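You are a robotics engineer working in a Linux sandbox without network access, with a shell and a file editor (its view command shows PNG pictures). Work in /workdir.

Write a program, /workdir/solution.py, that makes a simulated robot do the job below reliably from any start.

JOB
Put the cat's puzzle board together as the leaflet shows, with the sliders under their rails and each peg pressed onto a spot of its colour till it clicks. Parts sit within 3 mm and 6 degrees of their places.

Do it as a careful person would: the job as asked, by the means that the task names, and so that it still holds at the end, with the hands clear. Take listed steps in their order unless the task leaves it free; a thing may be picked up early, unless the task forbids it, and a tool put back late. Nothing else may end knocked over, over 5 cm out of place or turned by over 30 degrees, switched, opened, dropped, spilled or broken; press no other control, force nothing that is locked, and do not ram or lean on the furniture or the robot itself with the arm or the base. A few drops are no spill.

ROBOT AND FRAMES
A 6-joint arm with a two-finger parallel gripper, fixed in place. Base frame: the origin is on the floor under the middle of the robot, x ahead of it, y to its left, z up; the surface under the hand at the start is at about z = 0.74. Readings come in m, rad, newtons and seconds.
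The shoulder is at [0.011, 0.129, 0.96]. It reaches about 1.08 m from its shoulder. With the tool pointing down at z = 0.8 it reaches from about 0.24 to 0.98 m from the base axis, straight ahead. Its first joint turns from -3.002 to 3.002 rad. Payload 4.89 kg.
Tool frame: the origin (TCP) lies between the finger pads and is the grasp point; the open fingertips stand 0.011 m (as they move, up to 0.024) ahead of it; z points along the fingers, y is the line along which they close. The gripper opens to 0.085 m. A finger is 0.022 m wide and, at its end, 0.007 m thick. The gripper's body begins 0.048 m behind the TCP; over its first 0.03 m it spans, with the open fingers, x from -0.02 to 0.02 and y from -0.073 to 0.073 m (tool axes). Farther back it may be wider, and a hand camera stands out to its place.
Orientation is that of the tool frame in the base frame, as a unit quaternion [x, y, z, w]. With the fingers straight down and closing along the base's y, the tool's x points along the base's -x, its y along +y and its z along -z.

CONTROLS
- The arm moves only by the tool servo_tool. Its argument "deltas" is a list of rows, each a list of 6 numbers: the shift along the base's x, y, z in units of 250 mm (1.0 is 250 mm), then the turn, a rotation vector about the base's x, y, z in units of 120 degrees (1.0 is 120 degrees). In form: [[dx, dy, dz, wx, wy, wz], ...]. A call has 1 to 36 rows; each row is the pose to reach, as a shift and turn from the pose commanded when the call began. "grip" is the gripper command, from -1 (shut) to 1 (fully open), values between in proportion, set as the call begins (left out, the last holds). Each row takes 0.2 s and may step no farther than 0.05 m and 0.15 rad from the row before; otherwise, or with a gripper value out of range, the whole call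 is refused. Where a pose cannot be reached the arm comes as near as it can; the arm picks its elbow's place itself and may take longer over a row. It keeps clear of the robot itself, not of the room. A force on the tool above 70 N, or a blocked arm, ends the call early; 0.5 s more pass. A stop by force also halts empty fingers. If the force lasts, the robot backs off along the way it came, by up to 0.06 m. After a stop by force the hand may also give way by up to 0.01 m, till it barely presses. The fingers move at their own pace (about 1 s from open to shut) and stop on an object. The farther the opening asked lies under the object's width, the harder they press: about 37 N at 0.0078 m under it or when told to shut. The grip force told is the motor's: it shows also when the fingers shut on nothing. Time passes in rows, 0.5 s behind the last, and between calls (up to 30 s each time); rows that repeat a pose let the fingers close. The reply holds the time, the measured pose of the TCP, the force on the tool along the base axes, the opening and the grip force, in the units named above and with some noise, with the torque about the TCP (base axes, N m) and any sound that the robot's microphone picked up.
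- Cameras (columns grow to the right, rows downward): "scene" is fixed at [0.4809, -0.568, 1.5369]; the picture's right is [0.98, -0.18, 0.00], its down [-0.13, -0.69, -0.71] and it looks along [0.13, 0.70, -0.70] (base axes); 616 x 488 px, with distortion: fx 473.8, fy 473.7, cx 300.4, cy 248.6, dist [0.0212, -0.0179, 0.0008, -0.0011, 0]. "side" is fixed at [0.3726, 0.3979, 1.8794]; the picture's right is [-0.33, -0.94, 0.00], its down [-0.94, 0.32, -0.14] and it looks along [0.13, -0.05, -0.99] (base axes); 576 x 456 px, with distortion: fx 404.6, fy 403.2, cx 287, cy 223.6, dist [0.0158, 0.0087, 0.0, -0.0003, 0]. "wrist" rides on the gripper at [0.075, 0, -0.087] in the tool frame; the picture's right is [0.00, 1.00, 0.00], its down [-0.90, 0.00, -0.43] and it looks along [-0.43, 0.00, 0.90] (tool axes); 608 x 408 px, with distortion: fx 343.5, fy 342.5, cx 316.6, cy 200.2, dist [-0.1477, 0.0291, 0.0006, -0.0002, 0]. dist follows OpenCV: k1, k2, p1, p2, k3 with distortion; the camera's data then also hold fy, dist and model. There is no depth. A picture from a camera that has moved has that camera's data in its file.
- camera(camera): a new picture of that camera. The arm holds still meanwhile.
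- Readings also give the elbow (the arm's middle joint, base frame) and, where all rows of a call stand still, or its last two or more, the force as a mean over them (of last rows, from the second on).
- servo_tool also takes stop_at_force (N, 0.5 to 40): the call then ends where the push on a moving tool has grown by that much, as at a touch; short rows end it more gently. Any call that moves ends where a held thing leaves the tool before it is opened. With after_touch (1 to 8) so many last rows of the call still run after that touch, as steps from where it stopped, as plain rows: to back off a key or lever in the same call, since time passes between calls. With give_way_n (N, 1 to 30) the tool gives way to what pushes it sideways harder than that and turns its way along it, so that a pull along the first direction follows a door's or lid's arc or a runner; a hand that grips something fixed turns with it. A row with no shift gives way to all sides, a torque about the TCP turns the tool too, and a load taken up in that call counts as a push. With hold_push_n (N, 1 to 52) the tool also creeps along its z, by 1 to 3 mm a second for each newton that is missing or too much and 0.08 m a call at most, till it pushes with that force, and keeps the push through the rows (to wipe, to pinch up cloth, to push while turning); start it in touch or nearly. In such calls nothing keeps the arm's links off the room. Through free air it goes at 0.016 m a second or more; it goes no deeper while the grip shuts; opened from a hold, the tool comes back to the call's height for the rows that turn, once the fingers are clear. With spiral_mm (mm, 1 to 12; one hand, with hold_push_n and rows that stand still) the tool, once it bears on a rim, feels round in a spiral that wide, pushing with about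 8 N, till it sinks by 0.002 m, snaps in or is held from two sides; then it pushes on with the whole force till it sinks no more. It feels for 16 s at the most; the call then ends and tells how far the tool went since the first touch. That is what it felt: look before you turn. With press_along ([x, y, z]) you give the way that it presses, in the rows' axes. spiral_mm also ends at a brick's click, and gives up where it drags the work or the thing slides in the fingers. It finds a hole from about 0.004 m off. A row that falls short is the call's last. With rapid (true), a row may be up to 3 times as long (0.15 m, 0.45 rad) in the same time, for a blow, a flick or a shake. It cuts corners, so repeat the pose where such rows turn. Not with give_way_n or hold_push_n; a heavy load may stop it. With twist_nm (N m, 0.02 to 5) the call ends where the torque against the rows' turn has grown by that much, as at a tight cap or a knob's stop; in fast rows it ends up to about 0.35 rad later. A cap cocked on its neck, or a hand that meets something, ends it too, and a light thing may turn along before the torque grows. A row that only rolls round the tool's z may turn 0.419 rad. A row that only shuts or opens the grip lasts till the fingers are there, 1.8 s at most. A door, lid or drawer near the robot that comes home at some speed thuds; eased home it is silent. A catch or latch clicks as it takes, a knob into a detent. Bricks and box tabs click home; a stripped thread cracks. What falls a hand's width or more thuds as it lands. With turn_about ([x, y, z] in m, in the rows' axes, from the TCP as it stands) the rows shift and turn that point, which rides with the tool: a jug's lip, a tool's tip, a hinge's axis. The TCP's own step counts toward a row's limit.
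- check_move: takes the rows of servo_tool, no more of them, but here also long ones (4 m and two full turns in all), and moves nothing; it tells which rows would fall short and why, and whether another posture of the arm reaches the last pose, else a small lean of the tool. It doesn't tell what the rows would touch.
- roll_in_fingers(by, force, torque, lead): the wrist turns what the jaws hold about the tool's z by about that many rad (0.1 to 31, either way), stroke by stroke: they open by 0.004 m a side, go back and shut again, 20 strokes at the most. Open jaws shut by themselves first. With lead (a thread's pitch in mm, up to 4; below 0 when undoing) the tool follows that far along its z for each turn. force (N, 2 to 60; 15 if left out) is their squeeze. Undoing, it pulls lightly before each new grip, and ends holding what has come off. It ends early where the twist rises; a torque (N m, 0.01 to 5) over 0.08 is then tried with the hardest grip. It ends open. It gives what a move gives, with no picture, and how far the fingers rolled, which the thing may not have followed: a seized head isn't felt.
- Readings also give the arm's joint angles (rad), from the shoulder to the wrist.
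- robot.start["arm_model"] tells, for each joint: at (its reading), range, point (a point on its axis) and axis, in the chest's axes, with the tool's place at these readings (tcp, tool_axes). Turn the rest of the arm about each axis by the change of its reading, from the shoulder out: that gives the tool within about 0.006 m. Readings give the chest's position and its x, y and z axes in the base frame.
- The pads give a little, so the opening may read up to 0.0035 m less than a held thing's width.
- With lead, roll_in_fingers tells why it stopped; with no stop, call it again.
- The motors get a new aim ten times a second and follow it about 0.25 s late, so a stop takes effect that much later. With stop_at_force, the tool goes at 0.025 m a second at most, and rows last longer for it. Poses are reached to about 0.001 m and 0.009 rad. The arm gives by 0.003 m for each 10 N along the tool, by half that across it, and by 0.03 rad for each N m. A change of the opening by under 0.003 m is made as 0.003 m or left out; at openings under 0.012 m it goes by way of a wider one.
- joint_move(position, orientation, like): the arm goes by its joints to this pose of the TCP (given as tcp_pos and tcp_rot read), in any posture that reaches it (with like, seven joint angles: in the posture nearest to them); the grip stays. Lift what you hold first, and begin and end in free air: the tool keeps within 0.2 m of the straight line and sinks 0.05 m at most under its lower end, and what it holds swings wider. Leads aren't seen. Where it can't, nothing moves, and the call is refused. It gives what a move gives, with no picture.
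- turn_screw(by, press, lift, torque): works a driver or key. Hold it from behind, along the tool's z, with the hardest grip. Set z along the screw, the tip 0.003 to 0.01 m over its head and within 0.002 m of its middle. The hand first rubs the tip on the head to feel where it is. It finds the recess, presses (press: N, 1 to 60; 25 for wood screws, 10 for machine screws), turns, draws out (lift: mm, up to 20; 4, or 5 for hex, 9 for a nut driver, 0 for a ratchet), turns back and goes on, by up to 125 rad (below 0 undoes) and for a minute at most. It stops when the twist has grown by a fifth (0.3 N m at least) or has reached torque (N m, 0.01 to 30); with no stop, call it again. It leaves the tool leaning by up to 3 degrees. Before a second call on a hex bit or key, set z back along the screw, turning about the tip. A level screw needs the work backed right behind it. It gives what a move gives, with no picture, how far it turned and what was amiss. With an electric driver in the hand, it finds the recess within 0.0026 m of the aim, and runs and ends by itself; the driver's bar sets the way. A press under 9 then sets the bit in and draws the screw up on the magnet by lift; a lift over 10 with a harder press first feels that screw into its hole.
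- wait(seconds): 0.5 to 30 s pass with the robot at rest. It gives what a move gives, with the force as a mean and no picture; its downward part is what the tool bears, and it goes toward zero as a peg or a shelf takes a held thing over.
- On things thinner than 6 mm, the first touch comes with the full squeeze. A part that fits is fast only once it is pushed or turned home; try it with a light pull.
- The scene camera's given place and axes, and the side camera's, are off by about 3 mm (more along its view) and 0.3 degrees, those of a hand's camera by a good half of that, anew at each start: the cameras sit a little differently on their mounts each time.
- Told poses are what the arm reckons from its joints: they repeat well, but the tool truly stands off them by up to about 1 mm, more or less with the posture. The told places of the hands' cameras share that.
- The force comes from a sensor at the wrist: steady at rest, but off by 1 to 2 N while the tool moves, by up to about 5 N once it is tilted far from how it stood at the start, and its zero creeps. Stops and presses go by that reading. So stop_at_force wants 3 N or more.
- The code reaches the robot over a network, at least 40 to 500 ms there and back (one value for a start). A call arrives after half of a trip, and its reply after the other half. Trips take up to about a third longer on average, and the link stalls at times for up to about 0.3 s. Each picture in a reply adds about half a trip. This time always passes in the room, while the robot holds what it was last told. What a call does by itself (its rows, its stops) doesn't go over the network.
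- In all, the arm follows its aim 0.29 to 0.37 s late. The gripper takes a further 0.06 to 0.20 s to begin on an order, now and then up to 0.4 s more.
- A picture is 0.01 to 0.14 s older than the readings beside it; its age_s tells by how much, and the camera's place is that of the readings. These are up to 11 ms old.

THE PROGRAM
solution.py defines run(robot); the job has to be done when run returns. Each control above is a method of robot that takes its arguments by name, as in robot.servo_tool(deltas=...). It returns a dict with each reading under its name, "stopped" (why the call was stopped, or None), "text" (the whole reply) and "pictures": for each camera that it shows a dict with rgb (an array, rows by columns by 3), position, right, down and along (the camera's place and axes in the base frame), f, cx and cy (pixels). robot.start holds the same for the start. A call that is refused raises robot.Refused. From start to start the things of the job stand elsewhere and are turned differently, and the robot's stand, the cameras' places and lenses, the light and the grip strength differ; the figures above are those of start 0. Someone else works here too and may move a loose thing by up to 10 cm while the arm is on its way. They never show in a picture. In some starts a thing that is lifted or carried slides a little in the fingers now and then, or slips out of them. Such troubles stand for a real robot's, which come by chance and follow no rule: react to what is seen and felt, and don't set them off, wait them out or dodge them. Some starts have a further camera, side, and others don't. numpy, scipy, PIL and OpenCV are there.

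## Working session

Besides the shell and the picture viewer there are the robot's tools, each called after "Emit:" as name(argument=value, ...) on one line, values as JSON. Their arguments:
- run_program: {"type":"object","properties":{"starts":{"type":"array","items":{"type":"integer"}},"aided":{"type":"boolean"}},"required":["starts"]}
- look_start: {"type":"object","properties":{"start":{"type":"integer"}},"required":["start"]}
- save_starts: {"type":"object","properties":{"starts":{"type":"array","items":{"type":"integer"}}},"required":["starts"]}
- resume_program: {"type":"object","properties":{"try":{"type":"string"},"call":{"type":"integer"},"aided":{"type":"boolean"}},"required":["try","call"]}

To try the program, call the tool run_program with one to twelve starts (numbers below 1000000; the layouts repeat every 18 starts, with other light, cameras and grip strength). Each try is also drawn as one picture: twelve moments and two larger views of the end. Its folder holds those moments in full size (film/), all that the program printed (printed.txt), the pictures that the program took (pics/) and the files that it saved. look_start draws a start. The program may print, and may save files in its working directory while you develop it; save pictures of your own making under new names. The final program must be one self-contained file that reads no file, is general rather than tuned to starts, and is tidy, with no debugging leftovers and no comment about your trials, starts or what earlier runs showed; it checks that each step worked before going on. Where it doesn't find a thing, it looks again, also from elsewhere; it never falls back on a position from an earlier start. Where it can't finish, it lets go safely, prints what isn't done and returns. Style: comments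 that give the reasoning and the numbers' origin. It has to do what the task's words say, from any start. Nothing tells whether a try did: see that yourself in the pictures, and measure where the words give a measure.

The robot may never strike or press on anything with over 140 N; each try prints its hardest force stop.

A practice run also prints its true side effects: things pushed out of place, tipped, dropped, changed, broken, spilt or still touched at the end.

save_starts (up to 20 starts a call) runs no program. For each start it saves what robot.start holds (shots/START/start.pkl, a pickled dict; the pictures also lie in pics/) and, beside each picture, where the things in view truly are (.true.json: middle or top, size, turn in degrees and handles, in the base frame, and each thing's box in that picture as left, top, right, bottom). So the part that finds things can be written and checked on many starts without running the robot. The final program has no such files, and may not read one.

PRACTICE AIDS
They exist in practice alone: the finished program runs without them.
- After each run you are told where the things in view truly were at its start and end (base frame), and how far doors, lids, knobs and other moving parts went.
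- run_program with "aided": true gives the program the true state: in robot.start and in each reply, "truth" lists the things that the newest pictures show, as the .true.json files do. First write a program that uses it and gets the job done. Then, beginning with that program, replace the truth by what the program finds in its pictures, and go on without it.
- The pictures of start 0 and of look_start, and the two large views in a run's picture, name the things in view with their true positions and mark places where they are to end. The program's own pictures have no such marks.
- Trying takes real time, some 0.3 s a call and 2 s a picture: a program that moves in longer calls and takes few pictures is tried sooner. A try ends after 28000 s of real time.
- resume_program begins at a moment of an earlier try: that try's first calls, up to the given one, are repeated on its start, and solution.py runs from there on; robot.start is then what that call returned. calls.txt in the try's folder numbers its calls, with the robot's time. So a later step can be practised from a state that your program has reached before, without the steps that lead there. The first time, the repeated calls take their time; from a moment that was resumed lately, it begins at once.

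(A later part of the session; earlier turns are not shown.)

```bash
cd /workdir/dev; cat src/a_geometry.py src/b_*.py
```

```text
"""Puts the cat's puzzle board together, in the order of its leaflet.

Every part is known as a solid shape of one colour. The hand camera surveys the table, and the shapes
are fitted to the outlines in its pictures. For each place on the board a planner then picks a part
and a grip, and sets the part down in between where it has to be turned upright. Parts go in by feel,
and each is looked at afterwards. Whatever goes wrong raises Trouble, upon which the robot looks again
and plans anew from what it sees.

Lengths are in m and angles in rad, unless noted; a pose is a 4 x 4 matrix, in the base frame as a rule.
"""

from collections import Counter, namedtuple
from functools import lru_cache
from itertools import product

import cv2
import numpy as np
from scipy.ndimage import distance_transform_edt, label, maximum_filter1d
from scipy.optimize import least_squares
from scipy.spatial import ConvexHull
from scipy.spatial.transform import Rotation

MM = 0.001
DEG = np.pi / 180
EX, EY, EZ = np.eye(3)
TABLE = 0.74  # height of the table top, given with the task


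class Trouble(Exception):
    """A step did not work out; the caller looks again and decides anew."""


# ---------------------------------------------------------------- poses

def unit(v):
    v = np.asarray(v, float)
    return v / np.maximum(np.linalg.norm(v, axis=-1, keepdims=True), 1e-12)


def turn(vector):
    return Rotation.from_rotvec(vector).as_matrix()


def pose(place=(0, 0, 0), axes=np.eye(3)):
    T = np.eye(4)
    T[:3, :3], T[:3, 3] = axes, place
    return T


def inverse(T):
    return pose(-T[:3, :3].T @ T[:3, 3], T[:3, :3].T)


def apply(T, points):
    """Points through one pose, or through each of a stack of poses."""
    if np.ndim(points) == 1:
        return T[..., :3, :3] @ points + T[..., :3, 3]
    return points @ np.swapaxes(T[..., :3, :3], -1, -2) + T[..., None, :3, 3]


def shifted(T, by):
    T = T.copy()
    T[..., :3, 3] += by
    return T


def turned(T, vector, about):
    R = turn(vector)
    return pose(about - R @ about, R) @ T


def turn_between(A, B):
    """Rotation vector, in base axes, that takes pose A's axes to pose B's."""
    return Rotation.from_matrix(B[:3, :3] @ A[:3, :3].T).as_rotvec()


def swing_to(a, b):
    """Rotation vector of the shortest turn from direction a to direction b."""
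    axis = np.cross(a, b)
    if np.linalg.norm(axis) < 1e-9:
        axis = np.cross(a, EX if abs(a[0]) < 0.9 else EY)
    return unit(axis) * np.arccos(np.clip(a @ b, -1, 1))


def blend(A, B, share):
    return pose(A[:3, 3] + share * (B[:3, 3] - A[:3, 3]), turn(share * turn_between(A, B)) @ A[:3, :3])


def heading(angle):
    return np.array([np.cos(angle), np.sin(angle), 0.0])


# ---------------------------------------------------------------- colours
# Colours are told apart by log(red / green) and log(blue / green), counted from the table's own
# green, which takes out the camera's colour cast. Each runs from a pale to a deep end; the ends
# were read off hand-camera pictures. Neutral ones are split by brightness afterwards.

(UNSEEN, BENCH, WOOD, BROWN, WHITE, GREY, BLACK, CLAY,
 RED, YELLOW, BLUE, TEAL, ORANGE, GREEN, PURPLE) = range(15)
HUES = {
    BENCH: ((0.04, 0.03), (-0.20, 0.0)), WHITE: ((0.17, 0.12), (0.26, 0.24)),
    WOOD: ((0.26, 0.0), (0.48, -0.33)), BROWN: ((0.40, 0.10), (0.70, -0.24)),
    CLAY: ((0.88, -0.27), (1.05, -0.40)), RED: ((1.05, 0.14), (2.0, 0.05)),
    YELLOW: ((0.28, -0.75), (0.45, -2.5)), ORANGE: ((0.58, -0.70), (0.90, -0.95)),
    BLUE: ((-0.18, 0.50), (-0.70, 1.05)), TEAL: ((-0.75, 0.11), (-1.5, 0.13)),
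    GREEN: ((-0.28, -0.25), (-0.90, -0.85)), PURPLE: ((0.52, 0.56), (1.0, 1.3))}
# In strong light the camera flattens whatever is bright, so these colours draw in towards white. The board
# tells how far: its red ratio is 0.30 or more in plain light (a glare of 0), and 0.19 at a glare of 1.
GLARING_HUES = {
    WHITE: ((0.14, 0.08), (0.22, 0.22)), WOOD: ((0.19, 0.01), (0.31, -0.20)),
    BROWN: ((0.40, 0.0), (0.62, -0.30)), RED: ((0.80, 0.09), (2.0, 0.05)),
    YELLOW: ((0.17, -0.27), (0.27, -2.5)), ORANGE: ((0.32, -0.38), (0.60, -1.0))}
PLAIN_WOOD, GLARING_WOOD = 0.30, 0.19
HUE_SPAN, HUE_STEP = 2.5, 0.01


@lru_cache(None)
def hue_chart(glare):
    """The nearest colour for each cell of a grid over the two log ratios."""
    steps = np.arange(-HUE_SPAN, HUE_SPAN, HUE_STEP) + HUE_STEP / 2
    grid = np.stack(np.meshgrid(steps, steps, indexing="ij"), -1)
    distances = []
    for colour, ends in HUES.items():
        pale, deep = (1 - glare) * np.array(ends) + glare * np.array(GLARING_HUES.get(colour, ends))
        share = np.clip((grid - pale) @ (deep - pale) / np.sum((deep - pale) ** 2), 0, 1)
        distances.append(np.linalg.norm(grid - pale - share[..., None] * (deep - pale), axis=-1))
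    return np.array(list(HUES), np.uint8)[np.argmin(distances, 0)]


# ---------------------------------------------------------------- shapes
# All sizes are in mm and were measured in close-ups by the hand camera. A shape is a union of
# convex pieces, each given by its corners; a part's origin is the middle of its foot, z is up.

def lathe(*profile, sides=32):
    """Round piece from (radius, height) pairs."""
    a = np.arange(sides) * 2 * np.pi / sides
    return np.vstack([np.c_[r * np.cos(a), r * np.sin(a), np.full(sides, z)] for r, z in profile]) * MM


def block(xs, ys, zs):
    return np.array([(x, y, z) for x in xs for y in ys for z in zs], float) * MM


def slab(xs, outline):
    """Piece that has the same (y, z) outline at both x."""
    return np.array([(x, y, z) for x in xs for y, z in outline], float) * MM


def skin(pieces, gap):
    """Points on the faces of convex pieces, about `gap` apart."""
    points = []
    for piece in pieces:
        for a, b, c in piece[ConvexHull(piece).simplices]:
            n = int(max(np.linalg.norm(b - a), np.linalg.norm(c - a), np.linalg.norm(c - b)) / gap * 1.5) + 1
            i, j = np.triu_indices(n + 1)
            points.append(a + np.outer(i / n, b - a) + np.outer((n - j) / n, c - a))
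    points = np.vstack(points)
    return points[np.unique(np.round(points / gap), axis=0, return_index=True)[1]]


def walls(pieces):
    """Per piece the planes (normal, offset) of its faces."""
    planes = [ConvexHull(piece).equations for piece in pieces]
    return [p[np.unique(np.round(p, 4), axis=0, return_index=True)[1]] for p in planes]


def distance_to(planes, points):
    """Distance of each point from a shape, below 0 inside; it errs on the short side at corners."""
    return np.min([(points @ p[:, :3].T + p[:, 3]).max(-1) for p in planes], 0)


class Kind:
    """What is known of one sort of part.

    rests: turns (axis, degrees) from upright to each way it can lie on a flat top, upright first.
    holds: where the jaws can take it, as a height on its axis and the line along which they close.
    flips: turns about its middle that leave it looking the same; round parts also spin about z.
    squat: whether it falls back on its foot when let go at a slant of 40 degrees.
    """

    def __init__(self, name, colours, pieces, rests, holds, flips=(), spins=False, squat=False):
        self.name, self.colours, self.pieces, self.holds = name, colours, pieces, holds
        self.spins, self.squat = spins, squat
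        self.corners = np.vstack(pieces)
        self.height = self.corners[:, 2].max()
        self.middle = EZ * self.height / 2
        self.radius = np.linalg.norm(self.corners - self.middle, axis=1).max()
        self.skin = skin(pieces, 2 * MM)
        self.planes = walls(pieces)
        self.rests = [turn(axis * angle * DEG) for axis, angle in [(EZ, 0), *rests]]
        self.alike = np.array([turned(pose(axes=turn(EZ * spin * DEG)), flip, self.middle)
                               for flip in [np.zeros(3), *flips] for spin in range(0, 360 if spins else 1, 15)])
        # Probes lie a little inside the skin, so that they show the part's colour from any side.
        # Those of the crown lie on what faces up, where the board's colour isn't reflected.
        spread, top = (points[np.linspace(0, len(points) - 1, 48).astype(int)] for points in
                       (self.skin, self.skin[distance_to(self.planes, self.skin + EZ * 3 * MM) > 1.5 * MM]))
        self.probes = spread + 2 * MM * unit(self.skin.mean(0) - spread)
        self.crown = top + 2 * MM * unit(top.mean(0) - top)
        self.own = np.isin(np.arange(PURPLE + 1), colours)

    def headings(self, axes, degrees):
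        """These axes, turned about the vertical in steps, as far as that makes a difference."""
        if self.spins and abs(axes[2, 2]) > 0.99:
            return [axes]
        return [turn(EZ * angle * DEG) @ axes for angle in range(0, 360, degrees)]

    def is_flat(self, T):
        """Whether this pose is one in which it lies on a flat top, as against leaning on something."""
        return np.max((T @ self.alike)[:, 2, :3] @ np.array(self.rests)[:, 2].T) > np.cos(1.5 * DEG)

    def lying(self, axes, spot):
        """Pose with these axes, the middle over the spot and the lowest corner level with it."""
        T = pose(spot - axes @ self.middle, axes)
        T[2, 3] = spot[2] - (self.corners @ axes[2]).min()
        return T


def slider(colour_name, colour):
    plate = np.vstack([block((-25, 25), (-16, 16), (0, 5.5)), block((-21, 21), (-20, 20), (0, 5.5))])
    holds = [(19, heading(angle * DEG)) for angle in range(0, 180, 15)] + [(3, EX), (3, EY)]
    return Kind(colour_name + " slider", [colour], [plate, lathe((9.6, 5), (9.6, 22.5), (7.5, 25.6))],
                [(EX, 120), (EY, 129), (EX, 180)], holds, flips=[EZ * np.pi], squat=True)


def peg(name, colour, height, lean, holds):
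    shape = lathe((11, 0), (11, 12), (8, height - 5), (6.1, height - 2), (3, height), sides=24)
    # Where a lying peg is hard to get at, the jaws may also close on it askew, or on its two ends.
    lying = turn(EY * lean * DEG)
    askew = [(11, heading(angle * DEG) @ lying) for angle in (55, 70, 110, 125)]
    ends = [(height / 2, heading(angle * DEG) @ lying) for angle in range(-30, 31, 15)]
    return Kind(name, [colour], [shape], [(EY, lean), (EX, 180)], [(z, EY) for z in holds] + askew + ends, spins=True)


def drum(colour_name, colour):
    pieces = [lathe((19.2, -32.9), (22, -31.3), (22, 31.3), (19.2, 32.9), sides=6),
              lathe((3.3, -39.4), (3.3, 39.4), sides=8)]
    flips = [(Rotation.from_rotvec(EX * k * 60 * DEG) * Rotation.from_rotvec(EZ * j * np.pi)).as_rotvec()
             for k in range(6) for j in range(2)]
    return Kind(colour_name + " drum", [colour], [p[:, [2, 0, 1]] + EZ * 19.05 * MM for p in pieces], [],
                [(19, EY), (19, EX)], flips[1:])


HORN = np.array([(4.7, 70), (4.7, 79), (8.2, 85), (15, 85), (21.8, 75.5), (21.8, 70)])
SLIDERS = [slider("red", RED), slider("yellow", YELLOW), slider("blue", BLUE)]
PIN = Kind("stop pin", [BLACK, GREY], [lathe((8.2, 0), (9, 1.2), (9, 40.8), (7.8, 42))], [(EY, 90)],
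           [(36, EY), (28, EY), (21, EY)], flips=[EX * np.pi], spins=True)
PEGS = [peg("teal peg", TEAL, 34, 100, (11.5, 14)), peg("orange peg", ORANGE, 58, 94, (14, 22))]
UPRIGHT = Kind("upright", [BROWN], [block((-6.9, 6.9), (-21.8, 21.8), (0, 70)), slab((-6.9, 6.9), HORN),
                                    slab((-6.9, 6.9), HORN * (-1, 1))], [(EY, 90), (EX, 90)],
               list(product((62, 45), (EX, EY))), flips=[EZ * np.pi])
DRUMS = [drum("purple", PURPLE), drum("green", GREEN)]
CUP = Kind("cup", [WHITE, GREY], [lathe((22, 0), (23, 1.5), (23, 36))], [(EY, 90), (EX, 180)],
           [(28, EY), (18, EY)], spins=True)
COVER = Kind("cover", [BROWN], [lathe((19, 0), (19, 6)), lathe((25, 6), (25, 9.6)),
                                lathe((9.6, 9), (9.6, 26.7), (7.3, 29.8))], [(EY, 130), (EX, 180)],
             [(22, EY), (8, EY)], spins=True, squat=True)
KINDS = [*SLIDERS, PIN, *PEGS, UPRIGHT, *DRUMS, CUP, COVER]

# The board's origin is the middle of its underside; x runs towards the cup wells and y towards
# the slots for the uprights.
BOARD_TOP = 24
HOLE_DEPTH = 17  # of the slots, the wells and the pin's hole
TRACK_Y, MOUTH_X, PIN_X = -64, 60, 48
STUDS = [(-135 + 37 * i, 2) for i in range(6)]  # orange spots at even i, teal ones at odd i
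STUD_HEIGHT = 9
SLOTS = [(-128 + 82 * i, 64) for i in range(3)]
WELLS = [(118, 62), (118, -2)]
RAILS = [block((-156, MOUTH_X), ys, (BOARD_TOP, 35)) for ys in ((-94, -79), (-49, -34))]
BOARD = [block((-160, 160), (-100, 100), (0, BOARD_TOP)), *RAILS, block((-156, -144), (-79, -49), (BOARD_TOP, 32)),
         *[block((x - 3, x + 3), (y - 3, y + 3), (BOARD_TOP, BOARD_TOP + STUD_HEIGHT)) for x, y in STUDS]]
BOARD_SKIN, BOARD_PLANES = skin(BOARD, 2.5 * MM), walls(BOARD)
RINGS = [*[(well, 23.6) for well in WELLS], ((PIN_X, TRACK_Y), 9.2), *[(stud, 8.75) for stud in STUDS]]  # holes, spots
# What on the board could be taken for a part: the coloured spots, and the dark rails and holes.
SPOTS = [lathe((radius, BOARD_TOP)) + np.r_[centre, 0] * MM for centre, radius in RINGS]
MARKS = [*BOARD[1:], *SPOTS, *[block((x - 7, x + 7), (y - 22, y + 22), (BOARD_TOP,)) for x, y in SLOTS]]


class Place:
    """Where a part belongs. `way` is the shift (mm) from there back to where it enters its hole or track."""

    def __init__(self, kind, x, y, z, way):
        self.kind, self.pose, self.way = kind, pose(np.array([x, y, BOARD_TOP + z]) * MM), np.array(way) * MM


# The leaflet's steps 2 to 11, in their order. Its view from above has the sliders side by side in
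# the middle of their track, and the purple drum nearer to the cups.
PLACES = [*[Place(kind, -103.2 + 50.5 * i, TRACK_Y, 0, (193 - 50.5 * i, 0, 0)) for i, kind in enumerate(SLIDERS)],
          Place(PIN, PIN_X, TRACK_Y, -HOLE_DEPTH, (0, 0, HOLE_DEPTH)),
          *[Place(PEGS[1 - i % 2], *STUDS[i], 0, (0, 0, STUD_HEIGHT)) for i in (1, 3, 5, 0, 2, 4)],
          *[Place(UPRIGHT, *slot, -HOLE_DEPTH, (0, 0, HOLE_DEPTH)) for slot in SLOTS],
          *[Place(kind, SLOTS[1 - i][0] + 41, SLOTS[0][1], 37, (0, 0, 35)) for i, kind in enumerate(DRUMS)],
          *[Place(CUP, *well, -HOLE_DEPTH, (0, 0, HOLE_DEPTH)) for well in WELLS],
          *[Place(COVER, *well, 13, (0, 0, 6)) for well in WELLS]]


def board_edges():
    """Points on the edges in the board's top face, and the ways from the pale wood across them."""
    points, ways = [], []

    def line(a, b, way):
        for p in np.linspace(a, b, int(np.linalg.norm(np.subtract(a, b)) / 4) + 2):
            points.append(p)
            ways.append(way)

    line((-156, 100.1), (156, 100.1), (0, 1))
    line((66, -100.1), (156, -100.1), (0, -1))
    line((160.1, -96), (160.1, 96), (1, 0))
    line((-160.1, -26), (-160.1, 96), (-1, 0))
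    for x, y in SLOTS:
        for s in (-1, 1):
            line((x - 4.5, y + 22.2 * s), (x + 4.5, y + 22.2 * s), (0, -s))
            line((x + 7.1 * s, y - 19), (x + 7.1 * s, y + 19), (-s, 0))
    for centre, radius in RINGS:
        for a in np.linspace(0, 2 * np.pi, int(radius * 1.7), endpoint=False):
            points.append(centre + radius * heading(a)[:2])
            ways.append(-heading(a)[:2])
    return np.c_[points, np.full(len(points), BOARD_TOP)] * MM, np.c_[ways, np.zeros(len(ways))]


BOARD_EDGES, BOARD_EDGE_WAYS = board_edges()
BOARD_RIM = np.any(np.abs(BOARD_EDGES[:, :2]) > np.array([160, 100]) * MM, 1)

# The leaflet is an A3 card that leans back by 30 degrees on a stand; its origin is the middle of
# its lower edge, and x points to its back.
LEAFLET = [np.vstack([block((0, 185), (-210, 210), (0,)), block((149, 160), (-210, 210), (257,))])]
LEAFLET_FACE = [slab((-210, 210), [(0, 1.5), (149, 258)])[:, [1, 0, 2]]]
PAPER = (WHITE, GREY, WOOD)  # in warm light it has the tint of pale wood
LEAFLET_SKIN, LEAFLET_PLANES = skin(LEAFLET, 5 * MM), walls(LEAFLET)


# ---------------------------------------------------------------- the hand

OPEN = 0.085
LENS = np.array([0.075, 0, -0.0868])  # the hand camera in the tool frame, given with the task
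LENS_AXES = Rotation.from_matrix(np.array([[0, 1, 0], [-0.9025, 0, -0.4308], [-0.4308, 0, 0.9025]]).T).as_matrix()


def tip_lead(opening):
    """How far the fingertips stand ahead of the TCP: they swing on links 57.5 mm long, which
    gives the task's 11 mm when open and 24 mm when shut."""
    return np.sqrt(0.0575 ** 2 - (opening / 2 - 0.0057) ** 2) - 0.033


@lru_cache(None)
def hand_shape(opening_mm):
    """Convex pieces of the hand in the tool frame (fingers first), and their planes."""
    h, tip = opening_mm / 2, tip_lead(opening_mm * MM) / MM
    finger = [block((-11, 11), (h, h + 7.5), (tip - 38, tip)),
              slab((-13, 13), [(h + 2, tip - 8), (h + 10.5, tip - 8), (h + 30, tip - 47), (h + 30, tip - 57),
                               (h + 2, tip - 52)]),
              slab((-19.5, 19.5), [(h + 3, tip - 39), (h + 13, tip - 41), (20, -82), (7, -76)]),
              slab((-12, 12), [(h + 31, tip - 46), (h + 20, tip - 50), (25, -85), (68, -93), (67, -60)])]
    body = [block((-30, 30), (-38, 38), (-90, -64)), lathe((42, -300), (42, -84), sides=8),
            block((-15, 15), (-15, 15), (-28, 2)) @ LENS_AXES.T + LENS,
            np.vstack([block((72, 84), (-6, 6), (-112, -100)), block((35,), (-6, 6), (-140, -125))]),
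            block((-60, -35), (-22, 22), (-132, -88))]
    pieces = [p * (1, side, 1) for p in finger for side in (1, -1)] + body
    return pieces, walls(pieces)


def hand(opening):
    return hand_shape(int(round(np.clip(opening, 0, OPEN) / MM)))
```

```bash
cd /workdir/dev; cat src/c_vision.py
```

```text
# ---------------------------------------------------------------- pictures

def disc(radius):
    return cv2.getStructuringElement(cv2.MORPH_ELLIPSE, (2 * radius + 1,) * 2)


class Camera:
    """What is learnt about one camera: its colour cast, the glare and how it really sits on its mount."""

    def __init__(self):
        # The table's log ratios and log brightness: as in plain light, till a picture shows enough of it.
        self.cast = np.array([-0.22, -0.14, 4.85])
        self.glare = 0.5  # good enough to find the board in any light
        self.mount = np.eye(4)

    def learn_glare(self, views, board):
        """Measures the glare on the board's top, and labels the views anew."""
        top = [apply(board, block((-150, 150), (-25, 90), (BOARD_TOP,)))]
        reds = []
        for view in views:
            self.classify(view.rgb)  # for the cast in this view
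            logs = np.log(view.rgb[view.paint(top) & (view.labels == WOOD)] + 6)
            reds.extend(logs[:, 0] - logs[:, 1] - self.cast[0])
        self.glare = float(np.clip((PLAIN_WOOD - np.median(reds)) / (PLAIN_WOOD - GLARING_WOOD), 0, 1.3))
        for view in views:
            view.labels = self.classify(view.rgb)

    def classify(self, rgb):
        """A colour label for each pixel. Brightness counts from the table's, in logs: -0.85 is under half of
        it, -0.25 three quarters; those limits lie between the neighbouring colours' own readings."""
        logs = np.log(rgb + 6)  # the offset tames the grain in dark pixels
        hue = np.dstack([logs[..., 0] - logs[..., 1], logs[..., 2] - logs[..., 1]])
        light = logs.mean(2)
        # Home in on the table's green from the side that faces away from the grey floor.
        hues, green = hue[::4, ::4].reshape(-1, 2), np.array([-0.35, -0.17])
        for radius in (0.25, 0.15, 0.1, 0.08):
            near = np.linalg.norm(hues - green, axis=1) < radius
            green = np.median(hues[near], 0) if near.any() else green
        if near.mean() > 0.08 and green[0] < -0.08:
            self.cast = np.r_[green, np.median(light[::4, ::4].ravel()[near])]
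        chart = hue_chart(self.glare)
        cell = np.clip((hue - self.cast[:2] + HUE_SPAN) / HUE_STEP, 0, len(chart) - 1).astype(int)
        labels = chart[cell[..., 0], cell[..., 1]]
        level = self.cast[2]
        if near.mean() <= 0.08 and np.mean(labels == WOOD) > 0.2:
            level = np.percentile(light[labels == WOOD], 70) - (0.42 - 0.2 * self.glare)  # wood is that much brighter
        # Dark faces take on the table's green by reflection: black looks like it, and brown like wood.
        labels[(labels == BENCH) & (light < level - 0.85)] = WHITE
        labels[(labels == WOOD) & (light < level - 0.25)] = BROWN
        # Where two colours blur into a third, a seam under 5 px wide forms; its sides share it out.
        seam = cv2.erode(labels, disc(2)) != cv2.dilate(labels, disc(2))
        labels = labels[tuple(distance_transform_edt(seam, return_distances=False, return_indices=True))]
        neutral = labels == WHITE
        labels[neutral & (light < level - 0.15)] = GREY
        labels[neutral & (light < level - 0.85)] = BLACK
        return labels


class View:
    """One picture: its colours, the camera's geometry and, for the hand camera, the tool's pose."""

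    def __init__(self, picture, camera, opening=None):
        self.camera, self.opening = camera, opening
        self.rgb = cv2.GaussianBlur(np.asarray(picture["rgb"], np.float32), (0, 0), 0.7)
        self.labels = camera.classify(self.rgb)
        axes = np.array([picture["right"], picture["down"], picture["along"]], float).T
        self.told = pose(picture["position"], Rotation.from_matrix(axes).as_matrix())
        self.focal = np.array([picture["f"], picture.get("fy", picture["f"])])
        self.centre = np.array([picture["cx"], picture["cy"]])
        self.dist = picture.get("dist", np.zeros(5))
        self.fingers = np.zeros(self.labels.shape, bool)
        if opening is not None:
            # The camera's told pose is steadier than the reading of the tool's turn.
            self.tool = self.told @ inverse(pose(LENS, LENS_AXES))
            fingers = [apply(self.tool, piece[piece[:, 2] > -0.095]) for piece in hand(opening)[0][:8]]
            self.fingers = self.paint(fingers, grow=3)

    @property
    def eye(self):
        return self.told @ self.camera.mount

    def project(self, points, eye=None):
        eye = self.eye if eye is None else eye
        q = (points - eye[:3, 3]) @ eye[:3, :3]
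        # The clip keeps the lens formula from folding far-off points back into the picture.
        x, y = (np.clip(q[..., k] / np.maximum(q[..., 2], 1e-3), -1.3, 1.3) for k in (0, 1))
        k1, k2, p1, p2, k3 = self.dist
        r = x * x + y * y
        gain = 1 + r * (k1 + r * (k2 + r * k3))
        return np.stack([x * gain + 2 * p1 * x * y + p2 * (r + 2 * x * x),
                         y * gain + 2 * p2 * x * y + p1 * (r + 2 * y * y)], -1) * self.focal + self.centre

    def pixel_size(self, point):
        return np.linalg.norm(point - self.told[:3, 3]) / self.focal[0]

    def read(self, image, pixels, outside=0):
        u, v = np.rint(pixels[..., 0]).astype(int), np.rint(pixels[..., 1]).astype(int)
        inside = (u >= 0) & (v >= 0) & (u < image.shape[1]) & (v < image.shape[0])
        return np.where(inside, image[np.where(inside, v, 0), np.where(inside, u, 0)], outside)

    def shows(self, points, pixels):
        """Which points are in the picture and not behind a finger. The camera sits in the middle
        plane of the jaws, so nothing that lies between them is hidden by them."""
        seen = ~self.read(self.fingers, pixels, True)
        if self.opening is not None:
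            between = np.abs(apply(inverse(self.tool), points)[..., 1]) < self.opening / 2 + 1.5 * MM
            seen |= between & (self.read(self.labels, pixels) != UNSEEN)
        return seen

    def hidden(self, points, solids):
        """Which points lie behind or deep in a solid; each solid is a pose and its pieces' planes."""
        behind = np.zeros(len(points), bool)
        for T, planes in solids:
            eye, ends = apply(inverse(T), self.eye[:3, 3]), apply(inverse(T), points)
            for p in planes:
                a, b = p[:, :3] @ eye + p[:, 3] + 0.7 * MM, ends @ p[:, :3].T + p[:, 3] + 0.7 * MM
                crossing = a / np.where(a == b, 1, a - b)  # share of the line of sight at which it meets each plane
                enter = np.where(a > 0, np.where(b < 0, crossing, np.inf), 0).max(1)
                behind |= enter < np.where((a <= 0) & (b > 0), crossing, 1).min(1)
        return behind

    def colours_at(self, points):
        pixels = self.project(points)
        return np.where(self.read(self.fingers, pixels, True), UNSEEN, self.read(self.labels, pixels))

    def paint(self, pieces, grow=0):
        """Mask of the pixels that convex pieces (in the base frame) cover."""
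        mask = np.zeros(self.labels.shape, np.uint8)
        for piece in pieces:
            hull = np.rint(cv2.convexHull(self.project(piece).astype(np.float32)) * 16).astype(np.int32)
            cv2.fillConvexPoly(mask, hull, 1, shift=4)
        return cv2.dilate(mask, disc(grow)) > 0

    def outline(self, pieces):
        """Points on the outline of convex pieces, every 2.5 px, with their outward normals in the picture."""
        rims = []
        for piece in pieces:
            pixels = self.project(piece)
            ring = cv2.convexHull(pixels.astype(np.float32), returnPoints=False)[:, 0]
            if len(ring) < 3:
                continue
            ring = np.r_[ring, ring[0]]
            sides = np.diff(pixels[ring], axis=0)
            rims.append((piece[ring], pixels[ring], unit(sides[:, ::-1] * (1, -1)), np.linalg.norm(sides, axis=1)))
        points, normals = [np.zeros((0, 3))], [np.zeros((0, 2))]
        for k, (corners, _, ways, lengths) in enumerate(rims):
            ends = np.r_[0, np.cumsum(lengths)]
            at = np.arange(1, ends[-1], 2.5)
            side = np.searchsorted(ends, at) - 1
            share = ((at - ends[side]) / lengths[side])[:, None]
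            spots = corners[side] * (1 - share) + corners[side + 1] * share
            pixels, free = self.project(spots), np.ones(len(at), bool)
            for _, rim, rim_ways, _ in rims[:k] + rims[k + 1:]:
                free &= (pixels @ rim_ways.T - np.sum(rim[:-1] * rim_ways, 1)).max(1) > 1
            free &= self.shows(spots, pixels)
            points.append(spots[free])
            normals.append(ways[side][free])
        return np.vstack(points), np.vstack(normals)

    def profiles(self, pixels, normals, offsets):
        """Colours along short lines through the pixels."""
        lines = (pixels[:, None] + normals[:, None] * offsets[..., None]).astype(np.float32)
        return cv2.remap(self.rgb, lines[..., 0], lines[..., 1], cv2.INTER_LINEAR, borderMode=cv2.BORDER_REPLICATE)


def steepest(values, offsets):
    """Where each profile (sampled every half pixel) falls most steeply, and by how much a pixel."""
    fall = values[:, :-2] - values[:, 2:]
    k, rows = np.clip(fall.argmax(1), 1, fall.shape[1] - 2), np.arange(len(fall))
    a, b, c = fall[rows, k - 1], fall[rows, k], fall[rows, k + 1]
    fine = np.clip((a - c) / np.minimum(a - 2 * b + c, -1e-6) / 4, -0.5, 0.5)
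    return np.broadcast_to(offsets, values.shape)[rows, k + 1] + fine, b


def part_edges(view, pieces, colours, solids, T, reach):
    """Outline points of a shape at pose T, their normals, and how far out (px) the picture has the edge."""
    points, normals = view.outline([apply(T, piece) for piece in pieces])
    seen = ~view.hidden(points, solids)
    points, normals = points[seen], normals[seen]
    if not len(points):
        return points, normals, np.zeros(0)
    pixels = view.project(points)
    steps = np.arange(-reach - 4, reach + 4) + 0.5
    labels = view.read(view.labels, pixels[:, None] + normals[:, None] * steps[:, None])
    own = np.c_[np.zeros(len(points)), np.cumsum(np.isin(labels, colours), 1)]
    drop = 2 * own[:, 4:-4] - own[:, :-8] - own[:, 8:]  # own colour in the 4 px before, less the 4 px after
    places = np.arange(-reach, reach + 1)
    best = (drop - np.abs(places) / (reach + 1)).argmax(1)
    rows = np.arange(len(points))
    found = (drop[rows, best] >= 3) & (labels[rows, best + 6] != UNSEEN)
    # The labels give the edge to a pixel or so; the blur between the two sides' colours gives the rest.
    offsets = places[best][:, None] + np.arange(-2.5, 3.6, 0.5)
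    rgb = view.profiles(pixels, normals, offsets)
    rgb -= 0.5 * rgb.mean(2, keepdims=True)  # hue counts more than brightness, which shadows change
    contrast = unit(rgb[:, :2].mean(1) - rgb[:, -2:].mean(1))
    out, _ = steepest(np.einsum("nkc,nc->nk", rgb, contrast), offsets)
    return points, normals, np.where(found, out, np.nan)


def top_edges(view, covered, T, reach):
    """As part_edges, for the edges in the board's top; `covered` masks the parts in front of it."""
    points, ways = apply(T, BOARD_EDGES), BOARD_EDGE_WAYS @ T[:3, :3].T
    pixels = view.project(points)
    along = unit(view.project(points + MM * np.cross(EZ, ways)) - pixels)
    normals = along[:, ::-1] * (1, -1)
    normals *= np.sign(np.sum(normals * (view.project(points + MM * ways) - pixels), 1))[:, None]
    keep = ~np.any([view.read(covered | view.fingers, pixels + k * normals, True) for k in (-4, 0, 4)], 0)
    # Where the board's side shows, its lower edge may well be the stronger one.
    keep &= ~BOARD_RIM | (np.sum((view.project(points - EZ * BOARD_TOP * MM) - pixels) * normals, 1) < 1)
    points, pixels, normals = points[keep], pixels[keep], normals[keep]
    if not len(points):
        return points, normals, np.zeros(0)
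    offsets = np.arange(-reach - 1, reach + 1.1, 0.5)
    out, fall = steepest(view.profiles(pixels, normals, offsets).mean(2), offsets)
    on_wood = view.read(view.labels, pixels + (out - 3)[:, None] * normals) == WOOD
    return points, normals, np.where((fall > 7) & on_wood, out, np.nan)


def fit_pose(T, views, edges, about, spread, axes=np.eye(3), reaches=(8, 5, 3)):
    """Moves a pose till the model's edges lie on those in the pictures.

    spread: how far off the pose may be, along and about `axes` through the model's point `about`.
    reaches: how far (px) from the model's edges the real ones are sought, round by round.
    Returns the pose, the agreement (the share of the visible edge points that lie within 1.3 px, a little
    over the lens's blur) and their number. Shade and reflections cost a true pose up to a third of its
    points, while a false one seldom keeps half; the callers' limits lie in between.
    """
    first, spread, agreement, count = T, np.asarray(spread, float), 0.0, 0
    for reach in reaches:
        found, count = [], 0
        for view in views:
            points, normals, out = edges(view, T, reach)
            ok, count = np.isfinite(out), count + len(out)
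            if ok.any():
                aims = view.project(points[ok]) + normals[ok] * out[ok, None]
                found.append((view, apply(inverse(T), points[ok]), normals[ok], aims))
        if sum(len(f[1]) for f in found) < 6:
            return first, 0.0, count
        for scale in (reach / 2, reach / 4, reach / 5):
            centre, rows, errors = apply(T, about), [], []
            for view, local, normals, aims in found:
                points = apply(T, local)
                pixels = view.project(points + np.vstack([np.zeros(3), np.eye(3) * 1e-4])[:, None])
                slope = np.sum((pixels[1:] - pixels[0]) * normals, -1).T / 1e-4
                rows.append(np.c_[slope @ axes, np.cross(points - centre, slope) @ axes] * spread)
                errors.append(np.sum((aims - pixels[0]) * normals, 1))
            rows, errors = np.vstack(rows), np.concatenate(errors)
            weighted = rows / (1 + (errors / scale) ** 2)[:, None]
            gone = np.r_[(centre - apply(first, about)) @ axes, turn_between(first, T) @ axes]
            step = np.linalg.solve(weighted.T @ rows + np.eye(6), weighted.T @ errors - gone / np.maximum(spread, 1e-3))
            agreement = np.sum(np.abs(errors - rows @ step) < 1.3) / max(count, 40)  # a few points prove little
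            step *= spread
            T = shifted(turned(T, axes @ step[3:], centre), axes @ step[:3])
    return T, agreement, count


FLAT = np.array([20 * MM, 20 * MM, 0, 0, 0, 30 * DEG])  # a thing on a flat top only slides and spins
FREE = np.array([15 * MM] * 3 + [20 * DEG] * 3)


def fit_part(kind, T, views, solids, spread=FLAT, **options):
    """The part's pose and the agreement, as from fit_pose; `solids` are the things that may hide it."""
    def edges(view, at, reach):
        return part_edges(view, kind.pieces, kind.colours, solids, at, reach)

    found, agreement, _ = fit_pose(T, views, edges, kind.middle, spread, **options)
    if kind.spins and abs(T[2, 2]) > 0.99:  # on end, its heading can't be seen, so that stays as it was
        found = pose(found[:3, 3], turn(swing_to(T[:3, 2], found[:3, 2])) @ T[:3, :3])
    return found, agreement


def fit_held(kind, T, view):
    """As fit_part, for a part in the jaws. They shade its sides, so only its two ends count; and the
    pick has its pose right to half a millimetre, apart from a drum's roll."""
    def ends(view, at, reach):
        points, normals, out = part_edges(view, kind.pieces, kind.colours, [], at, reach)
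        clear = abs(normals[:, 1]) > 0.5
        return points[clear], normals[clear], out[clear]

    view.labels[view.labels == CLAY] = ORANGE  # that is how it looks in the hand's shade
    spread = [0.4 * MM, 0.4 * MM, 0.3 * MM, (5 if kind in DRUMS else 0.2) * DEG, 0.3 * DEG, 0.2 * DEG]
    return fit_pose(T, [view], ends, kind.middle, spread, axes=view.tool[:3, :3], reaches=(10, 6, 3))[:2]


def fit_board(T, views, in_front, **options):
    covered = {view: view.paint(in_front + [apply(T, piece) for piece in BOARD[1:]], grow=2) for view in views}
    return fit_pose(T, views, lambda view, at, reach: top_edges(view, covered[view], at, reach), np.zeros(3),
                    FLAT / 4, **options)


def fit_leaflet(T, views, solids):
    return fit_pose(T, views, lambda view, at, reach: part_edges(view, LEAFLET_FACE, PAPER, solids, at, reach),
                    np.zeros(3), FLAT / 4)[0]


def calibrate(camera, board, views):
    """Finds how the hand camera really sits, from views of the board with the hand turned different
    ways. The task gives the size of that error: some 2 mm and 0.2 degrees."""
    def poses(x):
        return (shifted(turned(board, EZ * x[2] * DEG, board[:3, 3]), np.r_[x[:2], 0] * MM),
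                pose(x[3:6] * 2 * MM, turn(x[6:] * 0.2 * DEG)))

    def errors(x):
        T, mount = poses(x)
        return np.concatenate([np.sum((view.project(apply(T, local), view.told @ mount) - aims) * normals, 1)
                               for view, local, normals, aims in found] + [0.5 * x[3:]])

    x = np.zeros(9)
    for reach in (7, 4, 3):
        T, camera.mount = poses(x)
        found = []
        for view in views:
            covered = view.paint([apply(T, piece) for piece in BOARD[1:]], grow=2)
            points, normals, out = top_edges(view, covered, T, reach)
            ok = np.isfinite(out)
            found.append((view, apply(inverse(T), points[ok]), normals[ok],
                          view.project(points[ok]) + normals[ok] * out[ok, None]))
        x = least_squares(errors, x, loss="cauchy", f_scale=reach / 5).x
    T, camera.mount = poses(x)
    return T
```

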